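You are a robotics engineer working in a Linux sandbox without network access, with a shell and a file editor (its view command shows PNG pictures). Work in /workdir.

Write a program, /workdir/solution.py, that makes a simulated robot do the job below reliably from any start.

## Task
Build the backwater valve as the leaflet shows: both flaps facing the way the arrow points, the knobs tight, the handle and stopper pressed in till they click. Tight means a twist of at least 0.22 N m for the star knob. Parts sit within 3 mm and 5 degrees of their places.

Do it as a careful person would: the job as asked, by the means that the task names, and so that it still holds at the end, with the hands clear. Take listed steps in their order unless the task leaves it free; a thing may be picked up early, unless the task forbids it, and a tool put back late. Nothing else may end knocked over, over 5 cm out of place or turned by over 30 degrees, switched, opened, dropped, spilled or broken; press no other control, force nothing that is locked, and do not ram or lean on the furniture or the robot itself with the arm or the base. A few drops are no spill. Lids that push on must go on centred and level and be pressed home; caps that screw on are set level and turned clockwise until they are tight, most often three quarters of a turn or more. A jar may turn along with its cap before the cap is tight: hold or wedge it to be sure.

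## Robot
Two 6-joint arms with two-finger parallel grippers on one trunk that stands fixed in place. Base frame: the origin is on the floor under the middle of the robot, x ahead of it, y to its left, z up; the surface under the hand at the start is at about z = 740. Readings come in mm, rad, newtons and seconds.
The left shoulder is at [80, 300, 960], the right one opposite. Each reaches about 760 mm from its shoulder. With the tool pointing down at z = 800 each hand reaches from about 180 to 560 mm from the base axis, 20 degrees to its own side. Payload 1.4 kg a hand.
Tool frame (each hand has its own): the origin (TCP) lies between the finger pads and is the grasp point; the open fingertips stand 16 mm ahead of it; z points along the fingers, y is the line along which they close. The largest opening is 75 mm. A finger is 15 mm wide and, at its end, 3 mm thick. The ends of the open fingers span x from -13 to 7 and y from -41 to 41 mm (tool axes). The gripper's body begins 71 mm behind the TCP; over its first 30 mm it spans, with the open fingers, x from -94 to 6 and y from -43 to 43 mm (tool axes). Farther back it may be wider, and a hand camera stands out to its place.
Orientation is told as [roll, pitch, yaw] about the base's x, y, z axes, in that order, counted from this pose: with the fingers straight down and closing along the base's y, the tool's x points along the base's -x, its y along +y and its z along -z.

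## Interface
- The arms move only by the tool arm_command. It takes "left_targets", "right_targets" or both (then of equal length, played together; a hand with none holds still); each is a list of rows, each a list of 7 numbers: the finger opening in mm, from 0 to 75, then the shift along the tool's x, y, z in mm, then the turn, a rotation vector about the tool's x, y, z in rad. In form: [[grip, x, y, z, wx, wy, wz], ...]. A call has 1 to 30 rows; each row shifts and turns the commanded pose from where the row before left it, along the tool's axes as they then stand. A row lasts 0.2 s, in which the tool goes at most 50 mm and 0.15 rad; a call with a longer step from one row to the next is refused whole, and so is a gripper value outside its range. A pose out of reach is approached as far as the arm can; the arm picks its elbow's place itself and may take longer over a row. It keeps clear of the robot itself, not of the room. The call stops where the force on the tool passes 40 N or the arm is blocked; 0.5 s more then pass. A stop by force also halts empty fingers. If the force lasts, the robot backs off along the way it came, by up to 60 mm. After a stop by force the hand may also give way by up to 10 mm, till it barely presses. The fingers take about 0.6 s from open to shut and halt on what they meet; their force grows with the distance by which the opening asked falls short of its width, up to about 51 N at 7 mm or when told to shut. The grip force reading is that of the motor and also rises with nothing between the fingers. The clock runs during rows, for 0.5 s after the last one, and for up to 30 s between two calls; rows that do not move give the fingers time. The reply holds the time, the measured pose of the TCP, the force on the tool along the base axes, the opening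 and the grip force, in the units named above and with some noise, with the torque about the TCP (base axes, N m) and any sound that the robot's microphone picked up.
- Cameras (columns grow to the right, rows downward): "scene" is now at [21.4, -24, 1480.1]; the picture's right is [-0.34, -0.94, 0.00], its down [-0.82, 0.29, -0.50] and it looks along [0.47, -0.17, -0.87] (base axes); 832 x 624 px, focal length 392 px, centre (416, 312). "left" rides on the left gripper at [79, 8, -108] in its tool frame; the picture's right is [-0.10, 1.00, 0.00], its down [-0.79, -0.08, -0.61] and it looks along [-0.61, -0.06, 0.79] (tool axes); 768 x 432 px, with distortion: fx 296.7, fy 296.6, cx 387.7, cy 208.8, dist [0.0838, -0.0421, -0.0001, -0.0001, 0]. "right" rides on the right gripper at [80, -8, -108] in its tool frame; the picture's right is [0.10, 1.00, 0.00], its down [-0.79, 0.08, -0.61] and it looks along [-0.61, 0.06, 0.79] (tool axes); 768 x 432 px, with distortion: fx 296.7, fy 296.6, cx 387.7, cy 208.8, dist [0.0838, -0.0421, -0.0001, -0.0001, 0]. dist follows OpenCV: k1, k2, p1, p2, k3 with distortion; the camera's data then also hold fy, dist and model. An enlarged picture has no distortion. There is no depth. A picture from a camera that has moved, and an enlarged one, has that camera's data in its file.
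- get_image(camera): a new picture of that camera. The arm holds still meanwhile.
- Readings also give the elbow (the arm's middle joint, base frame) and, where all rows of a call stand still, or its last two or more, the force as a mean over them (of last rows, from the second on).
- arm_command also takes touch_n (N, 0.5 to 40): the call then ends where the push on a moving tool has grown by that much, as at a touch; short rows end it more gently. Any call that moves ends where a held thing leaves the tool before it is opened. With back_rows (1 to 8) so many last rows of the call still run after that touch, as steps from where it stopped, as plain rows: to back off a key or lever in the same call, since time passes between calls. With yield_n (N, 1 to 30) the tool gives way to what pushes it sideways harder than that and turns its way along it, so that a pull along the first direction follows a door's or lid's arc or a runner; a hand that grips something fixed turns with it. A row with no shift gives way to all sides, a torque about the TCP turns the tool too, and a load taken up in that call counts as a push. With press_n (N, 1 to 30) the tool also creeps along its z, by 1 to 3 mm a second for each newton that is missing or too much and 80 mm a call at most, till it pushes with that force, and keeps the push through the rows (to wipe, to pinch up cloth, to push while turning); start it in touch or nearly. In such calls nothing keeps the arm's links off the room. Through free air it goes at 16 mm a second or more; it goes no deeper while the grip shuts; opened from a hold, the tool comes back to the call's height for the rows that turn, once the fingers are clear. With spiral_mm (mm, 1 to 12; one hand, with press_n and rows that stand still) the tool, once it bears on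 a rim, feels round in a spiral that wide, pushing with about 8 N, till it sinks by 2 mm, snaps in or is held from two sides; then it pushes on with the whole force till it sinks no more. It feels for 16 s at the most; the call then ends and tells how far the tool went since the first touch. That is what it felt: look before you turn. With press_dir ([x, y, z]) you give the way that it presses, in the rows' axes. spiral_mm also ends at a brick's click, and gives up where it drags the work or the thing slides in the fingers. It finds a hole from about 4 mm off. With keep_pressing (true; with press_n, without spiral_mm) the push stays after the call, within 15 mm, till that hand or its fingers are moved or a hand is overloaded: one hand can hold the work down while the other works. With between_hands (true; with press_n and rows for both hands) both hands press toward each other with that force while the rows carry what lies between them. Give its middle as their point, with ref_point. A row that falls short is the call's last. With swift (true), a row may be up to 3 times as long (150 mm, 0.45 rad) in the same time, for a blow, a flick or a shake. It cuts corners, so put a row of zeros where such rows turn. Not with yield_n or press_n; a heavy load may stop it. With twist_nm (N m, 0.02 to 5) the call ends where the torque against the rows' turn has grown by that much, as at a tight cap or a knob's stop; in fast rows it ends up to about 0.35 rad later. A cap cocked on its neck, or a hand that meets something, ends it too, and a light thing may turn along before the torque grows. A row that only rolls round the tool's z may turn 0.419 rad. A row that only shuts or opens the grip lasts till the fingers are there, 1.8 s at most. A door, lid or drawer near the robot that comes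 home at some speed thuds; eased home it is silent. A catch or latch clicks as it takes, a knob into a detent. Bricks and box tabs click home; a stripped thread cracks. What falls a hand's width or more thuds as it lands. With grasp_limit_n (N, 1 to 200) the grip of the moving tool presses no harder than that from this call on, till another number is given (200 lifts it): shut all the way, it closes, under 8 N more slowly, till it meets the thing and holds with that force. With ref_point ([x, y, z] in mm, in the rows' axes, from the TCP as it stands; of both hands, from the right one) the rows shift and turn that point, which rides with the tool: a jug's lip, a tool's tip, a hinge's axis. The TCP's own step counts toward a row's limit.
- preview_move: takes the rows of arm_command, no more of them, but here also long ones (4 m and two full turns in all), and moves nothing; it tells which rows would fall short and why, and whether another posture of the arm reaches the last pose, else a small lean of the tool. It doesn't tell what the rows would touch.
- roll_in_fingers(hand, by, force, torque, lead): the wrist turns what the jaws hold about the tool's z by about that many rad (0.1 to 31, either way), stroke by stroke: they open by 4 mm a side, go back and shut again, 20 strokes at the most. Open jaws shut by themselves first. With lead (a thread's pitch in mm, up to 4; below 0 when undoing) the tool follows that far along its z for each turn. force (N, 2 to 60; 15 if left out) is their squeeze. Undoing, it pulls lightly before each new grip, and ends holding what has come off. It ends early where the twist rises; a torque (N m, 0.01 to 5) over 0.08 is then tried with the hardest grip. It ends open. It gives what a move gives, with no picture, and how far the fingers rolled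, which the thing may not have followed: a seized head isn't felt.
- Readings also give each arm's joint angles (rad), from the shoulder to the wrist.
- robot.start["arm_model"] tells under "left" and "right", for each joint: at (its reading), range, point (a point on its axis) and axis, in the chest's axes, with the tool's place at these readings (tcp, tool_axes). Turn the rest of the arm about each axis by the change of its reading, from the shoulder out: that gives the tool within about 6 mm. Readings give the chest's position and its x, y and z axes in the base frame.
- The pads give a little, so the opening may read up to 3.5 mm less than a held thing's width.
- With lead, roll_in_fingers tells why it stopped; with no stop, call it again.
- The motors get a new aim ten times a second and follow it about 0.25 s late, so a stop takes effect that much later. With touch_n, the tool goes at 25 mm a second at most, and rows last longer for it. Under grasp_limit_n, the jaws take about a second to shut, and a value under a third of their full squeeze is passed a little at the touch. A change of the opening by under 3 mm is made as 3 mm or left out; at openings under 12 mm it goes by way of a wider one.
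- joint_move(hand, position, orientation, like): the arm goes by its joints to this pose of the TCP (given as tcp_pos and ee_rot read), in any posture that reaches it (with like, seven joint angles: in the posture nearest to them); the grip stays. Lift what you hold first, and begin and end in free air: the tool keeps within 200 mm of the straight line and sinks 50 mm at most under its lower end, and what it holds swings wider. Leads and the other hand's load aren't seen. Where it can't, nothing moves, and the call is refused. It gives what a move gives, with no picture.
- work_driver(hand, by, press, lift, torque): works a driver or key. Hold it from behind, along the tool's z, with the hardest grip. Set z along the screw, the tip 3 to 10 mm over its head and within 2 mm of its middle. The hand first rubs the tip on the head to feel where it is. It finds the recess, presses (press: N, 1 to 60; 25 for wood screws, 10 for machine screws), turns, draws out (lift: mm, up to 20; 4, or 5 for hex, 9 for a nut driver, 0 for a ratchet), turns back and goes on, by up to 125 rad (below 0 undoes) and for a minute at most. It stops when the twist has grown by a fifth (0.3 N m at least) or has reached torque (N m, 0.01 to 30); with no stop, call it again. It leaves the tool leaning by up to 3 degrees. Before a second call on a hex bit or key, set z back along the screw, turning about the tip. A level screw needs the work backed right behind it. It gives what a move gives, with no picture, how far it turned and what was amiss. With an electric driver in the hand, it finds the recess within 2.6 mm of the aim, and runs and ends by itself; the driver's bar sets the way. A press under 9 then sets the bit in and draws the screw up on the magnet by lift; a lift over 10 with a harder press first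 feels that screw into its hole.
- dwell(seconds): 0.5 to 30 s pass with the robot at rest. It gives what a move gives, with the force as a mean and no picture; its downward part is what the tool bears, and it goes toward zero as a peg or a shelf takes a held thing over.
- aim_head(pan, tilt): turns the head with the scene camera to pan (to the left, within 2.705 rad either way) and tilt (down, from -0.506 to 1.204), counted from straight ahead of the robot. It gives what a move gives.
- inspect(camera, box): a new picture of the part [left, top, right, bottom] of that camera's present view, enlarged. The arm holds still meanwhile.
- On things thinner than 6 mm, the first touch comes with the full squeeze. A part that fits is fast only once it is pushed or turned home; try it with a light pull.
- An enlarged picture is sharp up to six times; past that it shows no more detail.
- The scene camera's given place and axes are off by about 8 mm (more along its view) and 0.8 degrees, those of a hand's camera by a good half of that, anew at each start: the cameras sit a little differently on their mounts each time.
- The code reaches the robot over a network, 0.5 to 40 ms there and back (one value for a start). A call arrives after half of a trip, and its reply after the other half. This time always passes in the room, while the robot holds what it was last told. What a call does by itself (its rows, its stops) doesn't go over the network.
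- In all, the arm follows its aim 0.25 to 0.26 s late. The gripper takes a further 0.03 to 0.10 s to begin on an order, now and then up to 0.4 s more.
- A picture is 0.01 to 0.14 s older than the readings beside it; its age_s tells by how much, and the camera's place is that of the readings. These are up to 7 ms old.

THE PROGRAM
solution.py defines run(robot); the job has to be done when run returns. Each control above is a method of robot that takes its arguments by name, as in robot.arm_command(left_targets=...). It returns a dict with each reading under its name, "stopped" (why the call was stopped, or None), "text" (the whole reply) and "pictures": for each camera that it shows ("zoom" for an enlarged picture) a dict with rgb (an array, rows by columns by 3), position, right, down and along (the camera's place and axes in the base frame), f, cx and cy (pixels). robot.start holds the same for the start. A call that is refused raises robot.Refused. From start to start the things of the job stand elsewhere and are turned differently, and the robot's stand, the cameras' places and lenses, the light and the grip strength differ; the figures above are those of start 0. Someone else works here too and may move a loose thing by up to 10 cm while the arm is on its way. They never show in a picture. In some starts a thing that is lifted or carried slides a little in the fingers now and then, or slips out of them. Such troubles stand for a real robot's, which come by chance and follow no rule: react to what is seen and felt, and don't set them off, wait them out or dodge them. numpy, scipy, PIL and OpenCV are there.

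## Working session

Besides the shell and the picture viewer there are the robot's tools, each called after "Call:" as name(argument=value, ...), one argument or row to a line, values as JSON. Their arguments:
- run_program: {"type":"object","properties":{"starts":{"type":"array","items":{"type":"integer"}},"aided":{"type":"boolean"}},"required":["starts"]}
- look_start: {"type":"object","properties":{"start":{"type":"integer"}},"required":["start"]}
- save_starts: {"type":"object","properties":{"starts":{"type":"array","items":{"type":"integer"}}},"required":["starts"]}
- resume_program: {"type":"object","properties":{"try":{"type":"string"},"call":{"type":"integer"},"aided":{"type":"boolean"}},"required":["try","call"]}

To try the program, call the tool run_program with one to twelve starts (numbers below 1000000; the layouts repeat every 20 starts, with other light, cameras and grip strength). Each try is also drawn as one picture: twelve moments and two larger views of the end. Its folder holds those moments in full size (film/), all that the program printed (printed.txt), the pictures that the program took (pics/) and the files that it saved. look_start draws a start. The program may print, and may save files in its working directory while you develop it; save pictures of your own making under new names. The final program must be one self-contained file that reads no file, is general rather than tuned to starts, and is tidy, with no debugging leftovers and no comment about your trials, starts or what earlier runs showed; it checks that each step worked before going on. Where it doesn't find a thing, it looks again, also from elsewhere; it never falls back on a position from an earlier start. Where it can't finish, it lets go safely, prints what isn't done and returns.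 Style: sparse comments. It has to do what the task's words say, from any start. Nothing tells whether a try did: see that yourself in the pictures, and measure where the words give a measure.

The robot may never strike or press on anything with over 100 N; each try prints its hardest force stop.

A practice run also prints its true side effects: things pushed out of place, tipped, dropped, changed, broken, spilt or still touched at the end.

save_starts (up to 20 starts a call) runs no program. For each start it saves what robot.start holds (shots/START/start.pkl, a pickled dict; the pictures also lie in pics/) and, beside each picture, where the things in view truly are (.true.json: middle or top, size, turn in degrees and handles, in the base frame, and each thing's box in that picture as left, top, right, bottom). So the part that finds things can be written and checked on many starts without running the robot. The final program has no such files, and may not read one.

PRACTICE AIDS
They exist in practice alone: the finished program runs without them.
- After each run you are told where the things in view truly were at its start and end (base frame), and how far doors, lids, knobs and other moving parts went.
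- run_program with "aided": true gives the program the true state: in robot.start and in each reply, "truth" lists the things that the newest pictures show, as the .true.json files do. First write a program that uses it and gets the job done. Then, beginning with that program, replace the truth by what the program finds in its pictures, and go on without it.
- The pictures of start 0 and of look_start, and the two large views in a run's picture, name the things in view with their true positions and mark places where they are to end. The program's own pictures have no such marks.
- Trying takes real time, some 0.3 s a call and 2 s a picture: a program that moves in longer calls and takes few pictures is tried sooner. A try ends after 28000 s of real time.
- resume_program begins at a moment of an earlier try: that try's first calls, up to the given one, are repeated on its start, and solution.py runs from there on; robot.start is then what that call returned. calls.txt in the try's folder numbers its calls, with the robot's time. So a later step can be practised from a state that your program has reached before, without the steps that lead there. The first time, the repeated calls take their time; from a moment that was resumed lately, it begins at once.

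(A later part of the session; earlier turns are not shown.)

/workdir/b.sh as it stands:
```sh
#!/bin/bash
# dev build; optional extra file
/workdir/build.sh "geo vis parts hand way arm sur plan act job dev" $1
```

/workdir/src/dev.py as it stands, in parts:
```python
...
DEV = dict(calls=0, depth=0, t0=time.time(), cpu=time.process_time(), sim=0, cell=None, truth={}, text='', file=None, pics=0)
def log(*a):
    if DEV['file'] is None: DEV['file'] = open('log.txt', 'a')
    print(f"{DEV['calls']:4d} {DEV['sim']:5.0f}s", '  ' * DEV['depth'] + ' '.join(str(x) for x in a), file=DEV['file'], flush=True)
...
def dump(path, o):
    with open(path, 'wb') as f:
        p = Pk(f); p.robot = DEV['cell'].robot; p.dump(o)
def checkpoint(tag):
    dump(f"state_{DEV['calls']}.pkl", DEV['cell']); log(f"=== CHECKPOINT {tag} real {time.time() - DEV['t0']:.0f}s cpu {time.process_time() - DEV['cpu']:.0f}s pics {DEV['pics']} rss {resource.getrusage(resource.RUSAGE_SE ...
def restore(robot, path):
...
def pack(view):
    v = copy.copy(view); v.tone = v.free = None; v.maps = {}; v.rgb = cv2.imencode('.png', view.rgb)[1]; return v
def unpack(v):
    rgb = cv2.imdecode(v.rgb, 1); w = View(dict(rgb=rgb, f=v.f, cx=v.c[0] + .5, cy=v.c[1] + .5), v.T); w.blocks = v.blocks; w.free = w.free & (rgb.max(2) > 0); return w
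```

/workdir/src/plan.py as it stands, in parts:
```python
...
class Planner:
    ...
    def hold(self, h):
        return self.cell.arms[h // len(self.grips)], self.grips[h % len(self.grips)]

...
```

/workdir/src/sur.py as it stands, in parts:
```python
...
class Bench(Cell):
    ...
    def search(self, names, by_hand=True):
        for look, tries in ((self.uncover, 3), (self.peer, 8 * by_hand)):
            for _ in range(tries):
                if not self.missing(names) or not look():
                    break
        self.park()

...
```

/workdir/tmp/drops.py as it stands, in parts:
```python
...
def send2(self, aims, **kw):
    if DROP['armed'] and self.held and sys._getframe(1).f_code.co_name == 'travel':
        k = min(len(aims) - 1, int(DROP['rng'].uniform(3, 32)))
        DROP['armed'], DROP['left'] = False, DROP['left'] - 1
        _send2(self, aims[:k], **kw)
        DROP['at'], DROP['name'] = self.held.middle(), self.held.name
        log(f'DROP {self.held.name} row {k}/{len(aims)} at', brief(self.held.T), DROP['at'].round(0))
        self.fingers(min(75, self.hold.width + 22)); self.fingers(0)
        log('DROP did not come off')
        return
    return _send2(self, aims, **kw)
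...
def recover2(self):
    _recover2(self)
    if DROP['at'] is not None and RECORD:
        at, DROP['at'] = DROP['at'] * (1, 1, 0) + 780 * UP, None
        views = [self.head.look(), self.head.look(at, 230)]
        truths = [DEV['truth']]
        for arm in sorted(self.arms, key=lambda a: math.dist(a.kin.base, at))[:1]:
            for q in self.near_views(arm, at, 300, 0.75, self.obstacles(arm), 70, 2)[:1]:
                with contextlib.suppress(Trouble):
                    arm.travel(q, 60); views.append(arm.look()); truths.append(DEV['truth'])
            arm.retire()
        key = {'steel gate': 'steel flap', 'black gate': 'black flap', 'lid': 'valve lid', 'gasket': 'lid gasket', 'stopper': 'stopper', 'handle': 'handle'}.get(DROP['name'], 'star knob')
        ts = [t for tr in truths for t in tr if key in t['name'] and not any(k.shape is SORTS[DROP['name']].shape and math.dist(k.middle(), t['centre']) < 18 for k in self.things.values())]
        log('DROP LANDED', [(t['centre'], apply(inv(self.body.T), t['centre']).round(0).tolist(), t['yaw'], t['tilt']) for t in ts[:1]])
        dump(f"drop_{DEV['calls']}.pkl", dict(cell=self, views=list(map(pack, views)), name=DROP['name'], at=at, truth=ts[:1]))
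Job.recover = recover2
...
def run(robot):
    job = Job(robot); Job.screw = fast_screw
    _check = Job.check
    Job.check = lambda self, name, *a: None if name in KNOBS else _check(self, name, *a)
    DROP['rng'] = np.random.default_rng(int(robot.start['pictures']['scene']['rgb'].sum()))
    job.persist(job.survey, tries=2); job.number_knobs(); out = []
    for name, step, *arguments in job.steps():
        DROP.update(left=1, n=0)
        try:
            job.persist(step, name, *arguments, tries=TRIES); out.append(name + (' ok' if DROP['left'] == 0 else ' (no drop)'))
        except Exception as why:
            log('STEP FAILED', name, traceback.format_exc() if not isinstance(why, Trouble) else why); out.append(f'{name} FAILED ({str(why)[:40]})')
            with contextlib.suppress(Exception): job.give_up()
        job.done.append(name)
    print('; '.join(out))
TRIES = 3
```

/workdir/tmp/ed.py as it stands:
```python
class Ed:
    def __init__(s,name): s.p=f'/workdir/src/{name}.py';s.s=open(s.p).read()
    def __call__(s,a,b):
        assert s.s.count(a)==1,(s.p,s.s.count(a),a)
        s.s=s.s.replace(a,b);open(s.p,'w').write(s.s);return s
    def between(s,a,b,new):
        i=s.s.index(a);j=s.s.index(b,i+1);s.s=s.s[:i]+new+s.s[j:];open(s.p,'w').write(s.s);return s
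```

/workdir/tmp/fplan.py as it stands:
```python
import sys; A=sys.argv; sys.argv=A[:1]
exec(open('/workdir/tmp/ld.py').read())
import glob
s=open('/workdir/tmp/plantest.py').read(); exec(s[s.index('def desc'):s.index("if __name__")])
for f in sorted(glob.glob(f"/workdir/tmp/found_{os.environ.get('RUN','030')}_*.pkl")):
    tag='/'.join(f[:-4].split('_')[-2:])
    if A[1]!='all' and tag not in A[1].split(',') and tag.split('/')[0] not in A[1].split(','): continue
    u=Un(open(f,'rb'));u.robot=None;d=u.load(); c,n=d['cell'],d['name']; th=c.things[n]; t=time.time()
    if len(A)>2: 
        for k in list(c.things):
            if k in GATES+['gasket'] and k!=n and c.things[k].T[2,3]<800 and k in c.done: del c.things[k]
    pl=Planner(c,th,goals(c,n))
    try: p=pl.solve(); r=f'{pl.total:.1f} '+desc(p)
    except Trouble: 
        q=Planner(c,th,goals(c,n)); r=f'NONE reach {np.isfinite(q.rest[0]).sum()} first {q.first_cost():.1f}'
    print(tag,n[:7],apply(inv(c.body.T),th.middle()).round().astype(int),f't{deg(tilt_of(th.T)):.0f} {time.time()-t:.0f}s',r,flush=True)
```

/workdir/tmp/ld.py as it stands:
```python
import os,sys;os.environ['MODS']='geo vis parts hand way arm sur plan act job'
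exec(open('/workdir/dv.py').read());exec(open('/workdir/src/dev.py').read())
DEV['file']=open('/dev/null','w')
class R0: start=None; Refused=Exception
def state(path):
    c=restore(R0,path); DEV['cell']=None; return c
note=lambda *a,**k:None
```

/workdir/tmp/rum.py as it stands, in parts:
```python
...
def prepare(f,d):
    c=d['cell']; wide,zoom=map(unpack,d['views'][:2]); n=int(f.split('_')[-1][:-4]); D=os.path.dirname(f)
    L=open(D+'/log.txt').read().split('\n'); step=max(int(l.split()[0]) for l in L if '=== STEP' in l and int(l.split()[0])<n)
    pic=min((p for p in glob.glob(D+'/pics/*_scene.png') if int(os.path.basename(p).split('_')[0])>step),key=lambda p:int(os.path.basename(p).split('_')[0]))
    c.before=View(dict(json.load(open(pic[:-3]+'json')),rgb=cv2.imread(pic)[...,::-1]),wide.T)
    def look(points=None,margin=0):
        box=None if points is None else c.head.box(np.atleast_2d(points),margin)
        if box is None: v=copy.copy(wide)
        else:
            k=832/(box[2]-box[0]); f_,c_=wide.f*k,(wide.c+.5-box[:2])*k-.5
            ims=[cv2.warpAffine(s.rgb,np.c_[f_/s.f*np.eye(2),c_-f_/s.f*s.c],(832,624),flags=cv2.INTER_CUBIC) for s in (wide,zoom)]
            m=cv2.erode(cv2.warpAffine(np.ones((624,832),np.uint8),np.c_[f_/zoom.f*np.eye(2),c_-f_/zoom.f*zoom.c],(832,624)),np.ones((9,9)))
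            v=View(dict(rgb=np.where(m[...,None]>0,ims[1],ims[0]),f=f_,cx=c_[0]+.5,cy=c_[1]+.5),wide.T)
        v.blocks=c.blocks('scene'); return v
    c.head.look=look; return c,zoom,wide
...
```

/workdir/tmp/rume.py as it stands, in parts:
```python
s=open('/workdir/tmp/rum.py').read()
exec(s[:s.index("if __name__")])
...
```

```bash
cd /workdir && cat > tmp/p1.py <<'EOF'
exec(open('/workdir/tmp/ed.py').read())
e=Ed('plan')
e('''        for along in (-30, 0, 30) * (lean < 0.6):''','''        for along in (-30, 0, 30) if lean < 0.7 else ():''')
EOF
python3 tmp/p1.py
(timeout 575 python3 tmp/fplan.py 11,13,16 > tmp/o1.txt 2>&1 & timeout 575 python3 tmp/fplan.py 17,19,5 > tmp/o2.txt 2>&1; wait); cat tmp/o1.txt tmp/o2.txt | sed 's/(\[[^]]*\] /(/g; s/  */ /g' | cut -c1-120
```

```text
11/1018 stopper [ -77 307 -135] t0 7s NONE reach 0 first inf
11/416 gasket [-15 0 19] t0 1s 0.2 Rw28(38) put8
11/619 lid [ 315 69 -132] t0 0s 0.0 Rw14(52) put3
11/688 knob 1 [ 161 -215 -138] t180 12s 5.2 Rw18(135) PASS t107 Lw37(52) put11 s18
11/755 knob 2 [-233 362 -134] t52 12s NONE reach 0 first inf
11/777 knob 3 [ 94 -103 -138] t0 1s 0.3 Lw37(45) put11 s18
11/835 knob 4 [ 99 -73 25] t1 1s 0.1 Rw37(23) put11 s18
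11/901 handle [ 29 -120 -138] t98 5s 3.8 Rw11(128) lay[ 365. -324.] Rw56(68) put-9
13/1406 stopper [ 319 188 -134] t177 7s 6.9 Lw24(135) PASS t94 Rw26(30) lay[300. 231.] Lw26(15) put10
16/187 black g [-325 133 -119] t63 2s 11.9 Lw14(75) PASS t34 Rw6(45) put-100
16/282 gasket [-185 50 -45] t40 0s 0.2 Lw28(38) put8
16/388 lid [ 404 23 -132] t0 0s 1.0 Rw14(52) put3
16/504 knob 1 [ 8 -175 -138] t0 1s 0.5 Lw37(52) put11 s18
16/613 knob 2 [-208 77 -135] t51 14s NONE reach 2 first inf
16/816 knob 4 [ 360 73 -135] t56 2s 2.6 Rw38(15) lay[ 355. -446.] Rw37(23) put11 s18
16/937 handle [ 240 -76 -138] t98 3s 3.6 Rw56(120) lay[ 388. -377.] Rw56(68) put-9
16/99 steel g [ 10 -2 -87] t51 2s NONE reach 2 first inf
17/1632 handle [ 396 -88 -138] t98 3s 3.2 Rw56(98) lay[ 387. -568.] Rw56(82) put-9
17/1864 stopper [ 358 11 -133] t106 7s NONE reach 0 first inf
17/324 black g [ -7 -8 -91] t102 2s NONE reach 14 first inf
17/504 gasket [ -2 -64 18] t9 0s 0.2 Rw28(45) put8
17/91 steel g [ 145 -156 -131] t84 2s NONE reach 5 first inf
19/456 gasket [-145 24 -38] t38 0s 0.2 Lw28(30) put8
19/574 lid [ 429 -33 -133] t0 0s 0.0 Rw14(52) put3
19/694 knob 1 [ 88 -154 -135] t59 1s 2.0 Lw37(45) put11 s18
19/919 knob 2 [-231 -130 -127] t141 13s 5.6 Lw18(135) PASS t108 Rw38(52) put11 s18
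5/136 black g [-228 -33 -128] t100 2s NONE reach 0 first inf
5/269 gasket [-295 25 -127] t3 0s 0.2 Lw28(38) put8
5/330 lid [ 289 -29 -115] t11 0s 0.0 Rw14(45) put3
5/438 knob 1 [ 162 -94 -132] t90 3s 6.2 Rw38(52) lay[416. 109.] Lw37(52) put11 s18
5/513 knob 2 [ 354 137 -135] t59 32s 10.6 Rw38(105) PASS t92 Lw18(135) PASS t71 Rw37(45) put11 s18
5/537 knob 3 [ 166 -52 -138] t0 19s NONE reach 372 first inf
5/93 steel g [-355 151 -142] t88 2s NONE reach 0 first inf
```

```bash
cd /workdir && python3 - <<'EOF'
s=open('tmp/drops.py').read()
s=s.replace("self.hold.width + 22","self.hold.width + 12")
i=s.index("        for arm in sorted(self.arms, key=lambda a: math.dist(a.kin.base, at))"); j=s.index("        key = {")
s=s[:i]+s[j:]
s=s.replace("DROP.update(left=1, n=0)","DROP.update(left=1, n=0); job.before = job.head.look()")
s=s.replace("dict(cell=self, views","dict(before=pack(self.before), cell=self, views").replace("""        dump(f"drop_""","""        keep, self.before = self.before, None; dump(f"drop_""").replace("pack(self.before)","pack(keep)").replace("truth=ts[:1]))","truth=ts[:1])); self.before = keep")
s=s.replace("TRIES = 3","TRIES = 4").replace("[:40]","[-22:]")
open('tmp/drops.py','w').write(s)
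s=open('src/dev.py').read()
s=s.replace("""    dump(f"state_{DEV['calls']}.pkl", DEV['cell']);""","""    keep, DEV['cell'].before = DEV['cell'].before, None; dump(f"state_{DEV['calls']}.pkl", DEV['cell']); DEV['cell'].before = keep;""")
open('src/dev.py','w').write(s)
s=open('tmp/rum.py').read()
i=s.index("    L=open(D+"); j=s.index("    def look(")
s=s[:i]+"    c.before=unpack(d['before'])\n"+s[j:]
open('tmp/rum.py','w').write(s)
EOF
./b.sh tmp/drops.py; df -h /workdir | tail -1; rm -rf runs/00* runs/01*
```

```text
3009 solution.py
/dev/vda        252G   38G   45G  46% /
```

Call:
run_program(
  starts=[5,11,13,16,17,19],
  aided=true,
)

```text
start 5: the program ran to its end; ended at 4284 s after 1612 calls; force stops 0; side effects: none; picture: runs/031_start5/film.png
truly, at the start (base frame, mm): steel flap gate middle [705.0, 171.0, 815.0], turned 176.0 degrees; black flap gate middle [775.0, 165.0, 815.0], turned 176.0 degrees; lid gasket middle [472.0, 269.0, 757.0], turned -125.0 degrees; backwater valve lid middle [589.0, -345.0, 758.0], turned -85.0 degrees; star knob middle [438.0, 7.0, 753.0], turned 137.0 degrees; star knob middle [363.0, 49.0, 753.0], turned 168.0 degrees; star knob middle [384.0, -67.0, 753.0], turned -121.0 degrees; star knob middle [395.0, -482.0, 753.0], turned 6.0 degrees; locking handle middle [355.0, -208.0, 752.0], turned 153.0 degrees; test stopper middle [446.0, -192.0, 756.0], turned -176.0 degrees; lever block middle [415.0, -290.0, 757.0], turned -90.0 degrees; gasket rest middle [472.0, 269.0, 748.0], turned -125.0 degrees; gate rack middle [745.0, 168.0, 762.0], turned -4.0 degrees
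truly, at the end (base frame, mm): steel flap gate middle [684.0, 398.0, 748.0], turned -120.0 degrees; black flap gate middle [392.0, -201.0, 767.0], turned 80.0 degrees; lid gasket middle [569.0, -40.0, 891.0], turned -90.0 degrees; backwater valve lid middle [570.0, -39.0, 911.0], turned -90.0 degrees; star knob middle [648.0, 57.0, 921.0], turned -13.0 degrees; star knob middle [492.0, -138.0, 921.0], turned -125.0 degrees; star knob middle [494.0, 58.0, 921.0], turned 66.0 degrees; star knob middle [648.0, -138.0, 921.0], turned -64.0 degrees; test stopper middle [570.0, 25.0, 917.0], turned -112.0 degrees
the steel gate slipped out of the fingers; trying again
no way found to bring the steel gate to its place; trying again
no way found to bring the steel gate to its place; trying again
the black gate slipped out of the fingers; trying again
no way found to bring the black gate to its place; trying again
no way found to bring the black gate to its place; trying again
no way found to get at the stopper
no way found to get at the stopper
no way found to get at the stopper
no way found to get at the stopper
no way found to get at the stopper
the gasket slipped out of the fingers; trying again
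no way found to get at the stopper
no way found to get at the stopper
no way found to get at the stopper
no way found to get at the stopper
no way found to get at the stopper
the lid slipped out of the fingers; trying again
the knob 1 slipped out of the fingers; trying again
the knob 2 is not where it should be; trying again
the knob 2 slipped out of the fingers; trying again
the knob 3 slipped out of the fingers; trying again
the knob 4 slipped out of the fingers; trying again
the knob 4 has not caught the thread; trying again
the handle is not where it should be; trying again
the handle was not found; trying again
the handle was not found; trying again
the stopper slipped out of the fingers; trying again
steel gate FAILED (teel gate to its place); black gate FAILED (lack gate to its place); gasket ok; lid ok; knob 1 ok; knob 2 ok; knob 3 ok; knob 4 ok; handle FAILED (e handle was not found); stopper ok

start 11: the program ran to its end; ended at 2615 s after 1201 calls; force stops 4, the hardest at 46 N; side effects: none; picture: runs/031_start11/film.png
truly, at the start (base frame, mm): steel flap gate middle [691.0, 302.0, 815.0], turned -160.0 degrees; black flap gate middle [757.0, 326.0, 815.0], turned -160.0 degrees; lid gasket middle [449.0, 373.0, 757.0], turned -76.0 degrees; backwater valve lid middle [611.0, -295.0, 758.0], turned -91.0 degrees; star knob middle [397.0, 171.0, 753.0], turned 180.0 degrees; star knob middle [434.0, -338.0, 753.0], turned -110.0 degrees; star knob middle [440.0, -61.0, 753.0], turned -75.0 degrees; star knob middle [411.0, 81.0, 753.0], turned -2.0 degrees; locking handle middle [349.0, -91.0, 752.0], turned -30.0 degrees; test stopper middle [442.0, -453.0, 756.0], turned -21.0 degrees; lever block middle [415.0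, -240.0, 757.0], turned -90.0 degrees; gasket rest middle [449.0, 373.0, 748.0], turned -76.0 degrees; gate rack middle [728.0, 316.0, 762.0], turned 20.0 degrees
truly, at the end (base frame, mm): steel flap gate middle [570.0, 53.0, 823.0], turned -90.0 degrees; black flap gate middle [575.0, -13.0, 814.0], turned 47.0 degrees; lid gasket middle [570.0, 9.0, 891.0], turned -90.0 degrees; backwater valve lid middle [612.0, -317.0, 758.0], turned -113.0 degrees; star knob middle [492.0, -87.0, 921.0], turned -161.0 degrees; star knob middle [647.0, -88.0, 921.0], turned -97.0 degrees; star knob middle [648.0, 108.0, 921.0], turned 51.0 degrees; star knob middle [465.0, 95.0, 754.0], turned 37.0 degrees; locking handle middle [589.0, -370.0, 769.0], turned -115.0 degrees; test stopper middle [389.0, -318.0, 756.0], turned 137.0 degrees
the steel gate slipped out of the fingers; trying again
the black gate slipped out of the fingers; trying again
no way found to bring the black gate to its place; trying again
no way found to bring the black gate to its place; trying again
no way found to get at the knob 3
no way found to get at the knob 3
no way found to get at the knob 3
no way found to get at the knob 3
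no way found to get at the knob 3
the gasket slipped out of the fingers; trying again
no way found to get at the knob 3
no way found to get at the knob 3
no way found to get at the knob 3
no way found to get at the knob 3
no way found to get at the knob 3
the lid slipped out of the fingers; trying again
the lid does not go in; trying again
the lid does not go in; trying again
the knob 1 slipped out of the fingers; trying again
the knob 1 is not where it should be; trying again
the knob 2 slipped out of the fingers; trying again
no way found to bring the knob 3 to its place; trying again
no way found to bring the knob 3 to its place; trying again
no way found to bring the knob 3 to its place; trying again
the knob 4 is not where it should be; trying again
the knob 4 slipped out of the fingers; trying again
the handle slipped out of the fingers; trying again
the handle does not sit in its place; trying again
the handle does not sit in its place; trying again
the stopper slipped out of the fingers; trying again
the stopper was not gripped; trying again
the stopper was not gripped; trying again
steel gate ok; black gate FAILED (lack gate to its place); gasket ok; lid FAILED (s now the measured one); knob 1 ok; knob 2 ok; knob 3 FAILED (he knob 3 to its place); knob 4 ok; handle FAILED (s not sit in its place); stopper FAILED (topper was not gripped)

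start 13: the program ran to its end; ended at 1600 s after 688 calls; force stops 0; side effects: none; picture: runs/031_start13/film.png
truly, at the start (base frame, mm): steel flap gate middle [223.0, 718.0, 815.0], turned -123.0 degrees; black flap gate middle [261.0, 777.0, 815.0], turned -123.0 degrees; lid gasket middle [61.0, 534.0, 757.0], turned -39.0 degrees; backwater valve lid middle [593.0, 235.0, 758.0], turned -46.0 degrees; star knob middle [319.0, 292.0, 753.0], turned 9.0 degrees; star knob middle [351.0, 638.0, 753.0], turned -161.0 degrees; star knob middle [334.0, 152.0, 753.0], turned -44.0 degrees; locking handle middle [675.0, 64.0, 752.0], turned 42.0 degrees; test stopper middle [474.0, 64.0, 756.0], turned -63.0 degrees; lever block middle [428.0, 159.0, 757.0], turned -45.0 degrees; backwater valve leaflet middle [760.0, 456.0, 873.0], turned -62.0 degrees
truly, at the end (base frame, mm): steel flap gate middle [110.0, 722.0, 752.0], turned -126.0 degrees; backwater valve lid middle [359.0, 445.0, 911.0], turned -45.0 degrees; star knob middle [277.0, 363.0, 753.0], turned -152.0 degrees; star knob middle [239.0, 460.0, 921.0], turned 4.0 degrees; star knob middle [345.0, 569.0, 921.0], turned 161.0 degrees; star knob middle [376.0, 323.0, 921.0], turned 29.0 degrees; locking handle middle [213.0, 362.0, 752.0], turned -79.0 degrees; test stopper middle [687.0, 226.0, 757.0], turned 87.0 degrees; gasket rest middle [60.0, 533.0, 748.0], turned -39.0 degrees; gate rack middle [245.0, 751.0, 762.0], turned 57.0 degrees
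the steel gate slipped out of the fingers; trying again
no way found to bring the steel gate to its place; trying again
no way found to bring the steel gate to its place; trying again
the black gate slipped out of the fingers; trying again
the gasket slipped out of the fingers
the lid slipped out of the fingers; trying again
the knob 1 slipped out of the fingers; trying again
the knob 2 slipped out of the fingers; trying again
no way found to bring the knob 2 to its place; trying again
no way found to bring the knob 2 to its place; trying again
the knob 3 slipped out of the fingers; trying again
the knob 3 has not caught the thread; trying again
the knob 4 slipped out of the fingers; trying again
no way found to bring the handle to its place; trying again
no way found to bring the handle to its place; trying again
no way found to bring the handle to its place; trying again
the stopper slipped out of the fingers; trying again
no way found to bring the stopper to its place; trying again
no way found to bring the stopper to its place; trying again
steel gate FAILED (teel gate to its place); black gate ok; gasket ok; lid ok; knob 1 ok; knob 2 FAILED (he knob 2 to its place); knob 3 ok; knob 4 ok; handle FAILED (he handle to its place); stopper FAILED (e stopper to its place)

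start 16: the program ran to its end; ended at 2101 s after 903 calls; force stops 0; side effects: bw black on the floor; picture: runs/031_start16/film.png
truly, at the start (base frame, mm): steel flap gate middle [674.0, 309.0, 815.0], turned 160.0 degrees; black flap gate middle [740.0, 285.0, 815.0], turned 160.0 degrees; lid gasket middle [479.0, 338.0, 757.0], turned -68.0 degrees; backwater valve lid middle [574.0, -423.0, 758.0], turned 179.0 degrees; star knob middle [356.0, 9.0, 753.0], turned -99.0 degrees; star knob middle [436.0, 16.0, 753.0], turned 96.0 degrees; star knob middle [418.0, 111.0, 753.0], turned 52.0 degrees; star knob middle [339.0, -232.0, 753.0], turned 71.0 degrees; locking handle middle [418.0, -165.0, 752.0], turned 83.0 degrees; test stopper middle [495.0, -276.0, 756.0], turned -61.0 degrees; lever block middle [415.0, -240.0, 757.0], turned -90.0 degrees; gasket rest middle [479.0, 338.0, 748.0], turned -68.0 degrees; gate rack middle [712.0, 295.0, 762.0], turned -20.0 degrees
truly, at the end (base frame, mm): steel flap gate middle [570.0, 52.0, 823.0], turned -90.0 degrees; lid gasket middle [571.0, 9.0, 891.0], turned -90.0 degrees; backwater valve lid middle [569.0, 11.0, 911.0], turned -90.0 degrees; star knob middle [494.0, 106.0, 921.0], turned -52.0 degrees; star knob middle [648.0, 106.0, 921.0], turned -47.0 degrees; star knob middle [648.0, -87.0, 921.0], turned 10.0 degrees; star knob middle [493.0, -86.0, 921.0], turned 99.0 degrees; locking handle middle [569.0, -47.0, 912.0], turned -88.0 degrees; test stopper middle [820.0, -16.0, 757.0], turned -117.0 degrees
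the steel gate slipped out of the fingers; trying again
the black gate slipped out of the fingers; trying again
the black gate is not where it should be; trying again
no way found to bring the black gate to its place; trying again
the gasket slipped out of the fingers; trying again
the lid slipped out of the fingers; trying again
the knob 1 slipped out of the fingers; trying again
the knob 2 slipped out of the fingers; trying again
the knob 3 slipped out of the fingers; trying again
the knob 4 slipped out of the fingers; trying again
the handle slipped out of the fingers; trying again
the stopper slipped out of the fingers; trying again
no way found to bring the stopper to its place; trying again
no way found to bring the stopper to its place; trying again
steel gate ok; black gate FAILED (lack gate to its place); gasket ok; lid ok; knob 1 ok; knob 2 ok; knob 3 ok; knob 4 ok; handle ok; stopper FAILED (e stopper to its place)

start 17: the program ran to its end; ended at 3443 s after 1351 calls; force stops 0; side effects: none; picture: runs/031_start17/film.png
truly, at the start (base frame, mm): steel flap gate middle [612.0, 216.0, 815.0], turned 177.0 degrees; black flap gate middle [682.0, 213.0, 815.0], turned 177.0 degrees; lid gasket middle [424.0, 290.0, 757.0], turned -96.0 degrees; backwater valve lid middle [604.0, -325.0, 758.0], turned -83.0 degrees; star knob middle [422.0, 112.0, 753.0], turned 124.0 degrees; star knob middle [375.0, -68.0, 753.0], turned -79.0 degrees; star knob middle [328.0, -209.0, 753.0], turned 175.0 degrees; star knob middle [400.0, 22.0, 753.0], turned -96.0 degrees; locking handle middle [434.0, -401.0, 752.0], turned 77.0 degrees; test stopper middle [447.0, -489.0, 756.0], turned 97.0 degrees; lever block middle [415.0, -290.0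, 757.0], turned -90.0 degrees; gasket rest middle [424.0, 290.0, 748.0], turned -96.0 degrees; gate rack middle [652.0, 214.0, 762.0], turned -3.0 degrees
truly, at the end (base frame, mm): steel flap gate middle [570.0, 2.0, 823.0], turned -90.0 degrees; black flap gate middle [419.0, 111.0, 761.0], turned 85.0 degrees; lid gasket middle [570.0, -40.0, 891.0], turned -90.0 degrees; backwater valve lid middle [571.0, -39.0, 911.0], turned -90.0 degrees; star knob middle [435.0, 173.0, 759.0], turned -179.0 degrees; star knob middle [647.0, -136.0, 921.0], turned 82.0 degrees; star knob middle [492.0, -138.0, 921.0], turned -112.0 degrees; star knob middle [411.0, -77.0, 753.0], turned 144.0 degrees; locking handle middle [571.0, -97.0, 912.0], turned 93.0 degrees; test stopper middle [518.0, -289.0, 757.0], turned 49.0 degrees
the steel gate slipped out of the fingers; trying again
the black gate was not gripped; trying again
the black gate slipped out of the fingers; trying again
no way found to bring the black gate to its place; trying again
the gasket slipped out of the fingers; trying again
the lid slipped out of the fingers; trying again
the knob 1 is not where it should be; trying again
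the knob 1 was not found; trying again
the knob 1 was not found; trying again
the knob 2 slipped out of the fingers; trying again
the knob 2 slipped out of the fingers; trying again
the knob 3 was not found; trying again
the knob 3 is not where it should be; trying again
the knob 3 was not found; trying again
the knob 4 slipped out of the fingers; trying again
the handle slipped out of the fingers; trying again
the stopper slipped out of the fingers; trying again
the stopper was not gripped; trying again
the stopper was not gripped; trying again
steel gate ok; black gate FAILED (lack gate to its place); gasket ok; lid ok; knob 1 FAILED (e knob 1 was not found); knob 2 ok; knob 3 FAILED (he knob 3 to its place); knob 4 ok; handle ok; stopper FAILED (topper was not gripped)

start 19: the program ran to its end; ended at 2673 s after 1071 calls; force stops 0; side effects: bw black on the floor; bw plug on the floor; picture: runs/031_start19/film.png
truly, at the start (base frame, mm): steel flap gate middle [682.0, 276.0, 815.0], turned 155.0 degrees; black flap gate middle [746.0, 247.0, 815.0], turned 155.0 degrees; lid gasket middle [469.0, 318.0, 757.0], turned -89.0 degrees; backwater valve lid middle [496.0, -432.0, 758.0], turned -77.0 degrees; star knob middle [413.0, -34.0, 753.0], turned 49.0 degrees; star knob middle [447.0, 50.0, 753.0], turned 8.0 degrees; star knob middle [341.0, -113.0, 753.0], turned 90.0 degrees; star knob middle [400.0, 120.0, 753.0], turned 165.0 degrees; locking handle middle [573.0, -216.0, 752.0], turned -59.0 degrees; test stopper middle [432.0, -147.0, 756.0], turned -31.0 degrees; lever block middle [415.0, -240.0, 757.0], turned -90.0 degrees; gasket rest middle [469.0, 318.0, 748.0], turned -89.0 degrees; gate rack middle [718.0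, 259.0, 762.0], turned -25.0 degrees
truly, at the end (base frame, mm): steel flap gate middle [603.0, -253.0, 760.0], turned -79.0 degrees; backwater valve lid middle [571.0, 10.0, 911.0], turned -90.0 degrees; star knob middle [646.0, -87.0, 921.0], turned -168.0 degrees; star knob middle [646.0, 107.0, 921.0], turned 168.0 degrees; star knob middle [492.0, -87.0, 921.0], turned -180.0 degrees; star knob middle [493.0, 106.0, 921.0], turned -100.0 degrees; locking handle middle [582.0, -211.0, 752.0], turned -54.0 degrees
the steel gate slipped out of the fingers; trying again
no way found to bring the steel gate to its place; trying again
no way found to bring the steel gate to its place; trying again
the black gate slipped out of the fingers; trying again
the black gate is not where it should be; trying again
no way found to bring the black gate to its place; trying again
the gasket slipped out of the fingers; trying again
the left hand met something; trying again
the gasket was not gripped; trying again
no way found to get at the handle
no way found to get at the handle
no way found to get at the handle
no way found to get at the handle
no way found to get at the handle
the lid slipped out of the fingers; trying again
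the knob 1 slipped out of the fingers; trying again
the knob 2 slipped out of the fingers; trying again
the knob 2 has not caught the thread; trying again
the knob 3 slipped out of the fingers; trying again
the knob 4 is not where it should be; trying again
the knob 4 slipped out of the fingers; trying again
no way found to bring the handle to its place; trying again
no way found to bring the handle to its place; trying again
no way found to bring the handle to its place; trying again
the stopper slipped out of the fingers; trying again
the stopper was not found; trying again
the stopper was not found; trying again
steel gate FAILED (teel gate to its place); black gate FAILED (lack gate to its place); gasket ok; lid ok; knob 1 ok; knob 2 ok; knob 3 ok; knob 4 ok; handle FAILED (he handle to its place); stopper FAILED ( stopper was not found)
```

```bash
cd /workdir && cat > tmp/dsum.py <<'EOF'
import re,glob,sys
for f in sorted(glob.glob(f'/workdir/runs/{sys.argv[1]}_start*/log.txt')):
    L=open(f).read().split('\n'); out=[]
    for i,l in enumerate(L):
        m=re.search(r'DROP (.*) row (\d+)/(\d+) at <([^>]*)>',l)
        if m:
            land=next((x for x in L[i:i+400] if 'DROP LANDED' in x),'')
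            res='?'
            for x in L[i:]:
                if 'STEP FAILED' in x: res='F:'+x.split('STEP FAILED')[1].replace(m[1],'').replace('the  ','').strip()[:16]; break
                if 'CHECKPOINT' in x: res='ok'; break
            lm=re.search(r'\], (\[[^\]]*\]), ([-\d.]+), ([-\d.]+)',land)
            p=[round(float(v)) for v in m[4].split()[0].split(',')]; p[2]+=150
            if res!='ok' or len(sys.argv)>2: out.append(f"{land.split()[0] if land else ''} {m[1][:7]} r{m[2]} {p} -> {[round(v) for v in eval(lm[1])] if lm else None} t{round(float(lm[3])) if lm else ''} {res}".replace(', ',','))
            else: out.append('ok')
    print(f.split('/')[3][4:],' | '.join(out))
EOF
python3 tmp/dsum.py 031
```

```text
start11 ok | 190 black g r26 [-320,-155,58] -> [-277,-110,-126] t90 F:no way found to  | ok | 306 lid r6 [331,29,38] -> [330,25,-132] t0 F:the right arm wa | ok | ok | ok | 934 handle r15 [240,-136,75] -> [376,-175,-138] t99 F:does not sit in  | 1153 stopper r19 [336,-37,60] -> [322,-182,-133] t106 F:was not gripped
start13 87 steel g r4 [-289,88,71] -> [-371,17,-138] t85 F:no way found to  | ok | ok | ok | ok | 478 knob 2 r18 [-108,-124,167] -> [-4,-125,-137] t180 F:no way found to  | ok | ok | 643 handle r25 [78,-170,255] -> [-46,-168,-138] t99 F:no way found to  | 675 stopper r19 [252,9,108] -> [388,67,-133] t106 F:no way found to 
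start16 ok | 228 black g r6 [62,-214,105] -> [362,-588,-882] t88 F:no way found to  | ok | ok | ok | ok | ok | ok | ok | 892 stopper r29 [-43,8,203] -> [24,253,-133] t106 F:no way found to 
start17 ok | 225 black g r24 [-151,-156,74] -> [-159,-147,-131] t90 F:no way found to  | ok | ok | ok | ok | ok | 1301 stopper r9 [350,-34,45] -> [255,-51,-133] t106 F:was not gripped
start19 97 steel g r29 [263,-105,102] -> [265,34,-130] t98 F:no way found to  | 230 black g r8 [212,-183,103] -> [558,-419,-882] t88 F:no way found to  | ok | ok | ok | ok | ok | ok | 988 stopper r15 [10,-149,142] -> [-227,-422,-873] t106 F:was not found
start5 88 steel g r19 [-298,-92,64] -> [-245,-46,-126] t90 F:no way found to  | 135 black g r22 [280,-165,115] -> [170,-165,-120] t103 F:no way found to  | ok | ok | ok | ok | ok | ok | ok
```

```bash
cd /workdir && rm -f tmp/found_*; (RUN=031 OUT=a timeout 575 python3 tmp/rum.py 11/190,11/934,11/1153,13/87,13/478,13/643,13/675,16/892 > tmp/o1.txt 2>&1 &  RUN=031 OUT=b timeout 575 python3 tmp/rum.py 17/225,17/1301,19/97,5/88,5/135 > tmp/o2.txt 2>&1; wait); cat tmp/o1.txt tmp/o2.txt | paste -sd'|'; python3 - <<'EOF'
import cv2,numpy as np
cv2.imwrite('/workdir/tmp/a.jpg',np.vstack([cv2.imread(f'/workdir/tmp/{k}.jpg') for k in 'ab']))
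EOF
RUN=031 timeout 400 python3 tmp/fplan.py all | sed 's/(\[[^]]*\] /(/g; s/  */ /g' | cut -c1-120
```

```text
11/190 black g t 90 6s rum t90 d[ 7  2 -3]|11/934 handle t 99 5s rum t98 d[4 0 0]|11/1153 stopper t 106 4s rum t106 d[4 1 0]|13/87 steel g t 85 21s None|13/478 knob 2 t 180 5s rum t180 d[ 6  5 -1]|13/643 handle t 99 4s rum t98 d[3 3 0]|13/675 stopper t 106 4s rum t104 d[ 5  8 -1]|16/892 stopper t 106 3s rum t106 d[-5 -1  0]|17/225 black g t 90 7s rum t92 d[-8  3  6]|17/1301 stopper t 106 5s rum t106 d[-4  3  0]|19/97 steel g t 98 6s rum t98 d[-3 -3  1]|5/88 steel g t 90 6s rum t91 d[-5 -4  1]|5/135 black g t 103 22s None
11/1153 stopper [ 321 -178 -133] t106 16s 7.3 Rw26(105) PASS t53 Lw26(15) lay[400. 591.] Lw26(38) put10
11/190 black g [-278 -103 -129] t90 2s NONE reach 4 first inf
11/934 handle [ 376 -172 -138] t98 0s 0.8 Rw56(75) put-9
13/478 knob 2 [ -3 -117 -138] t180 17s 8.7 Lw18(135) PASS t92 Rw37(15) lay[307. 207.] Lw37(15) put11 s18
13/643 handle [ -46 -164 -138] t98 7s NONE reach 25 first inf
13/675 stopper [ 386 76 -134] t104 8s NONE reach 0 first inf
16/892 stopper [ 26 248 -133] t106 8s NONE reach 0 first inf
17/1301 stopper [ 252 -55 -133] t106 15s 7.4 Rw26(105) PASS t42 Lw26(15) lay[507. 529.] Lw26(45) put10
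17/225 black g [-162 -154 -125] t92 2s 6.9 Lw6(97) PASS t45 Rw6(45) put-100
19/97 steel g [ 268 31 -129] t98 2s NONE reach 0 first inf
5/88 steel g [-241 -50 -125] t91 2s NONE reach 0 first inf
```

View /workdir/tmp/a.jpg

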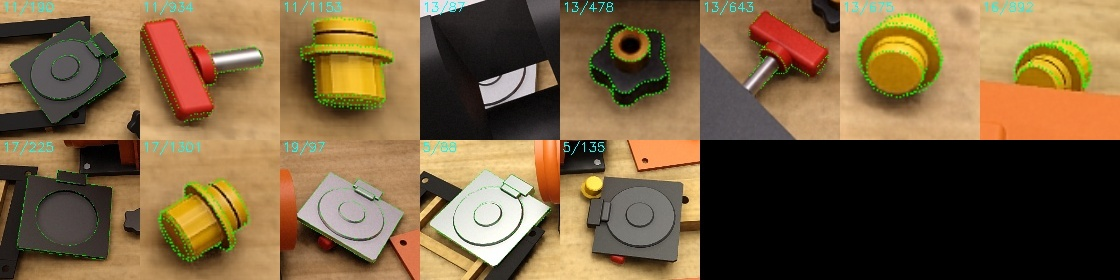

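```bash
cd /workdir && ls && wc -l src/*.py && cat build.sh b.sh && ls tmp | head -100
```

```text
__pycache__
b.sh
build.sh
dv.py
mont.py
pics
runs
shots
solution.py
src
src_029
src_ctx3
src_ctx8
start0
tmp
   350 src/act.py
   337 src/arm.py
   169 src/dev.py
    53 src/dev0.py
   195 src/geo.py
    58 src/hand.py
   406 src/job.py
   149 src/parts.py
   309 src/plan.py
   375 src/sur.py
   471 src/vis.py
   134 src/way.py
   130 src/wayd.py
  3136 total
#!/bin/bash
# build.sh "mods" [extra file]
cd /workdir; : > solution.py
for m in $1; do cat src/$m.py >> solution.py; done
[ -n "$2" ] && cat $2 >> solution.py
python3 -m py_compile solution.py && wc -l solution.py
#!/bin/bash
# dev build; optional extra file
/workdir/build.sh "geo vis parts hand way arm sur plan act job dev" $1
a.jpg
a.png
b.jpg
behind.py
c.jpg
c5.pkl
cal1.pkl
cal1.py
cal2.py
cal3.py
carry.py
carry2.py
carryd.py
crop.py
dbg.py
drops.py
dropview.py
dsum.py
e1.py
e10.py
e2.py
e20.py
e21.py
e22.py
e26.py
e28.py
e3.py
e4.py
e5.py
e6.py
e7.py
e8.py
ed.py
ev.sh
exp.py
f1.py
f2.py
f3.py
f4.py
fing.pkl
fing.py
fitg.py
fitk.py
fitp.py
fitp2.py
fitp3.py
found_031_11_1153.pkl
found_031_11_190.pkl
found_031_11_934.pkl
found_031_13_478.pkl
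found_031_13_643.pkl
found_031_13_675.pkl
found_031_16_892.pkl
found_031_17_1301.pkl
found_031_17_225.pkl
found_031_19_97.pkl
found_031_5_88.pkl
fplan.py
g1.py
g2.py
g3.py
h1.py
h2.py
ins.sh
k4.py
k5.py
k6.py
k7.py
kreach.py
l2.py
lay.py
ld.py
lg.sh
m0.jpg
m1.jpg
m18.png
m2.jpg
m3.jpg
m4.jpg
m8.png
map.py
meas.py
meas2.py
meas3.py
mon.txt
o1.txt
o2.txt
o8.txt
p1.py
p2.py
p3.py
plan_all.txt
plantest.py
plantestd.py
pt_a.txt
pt_b.txt
q1.py
q2.py
q3.py
q4.py
```

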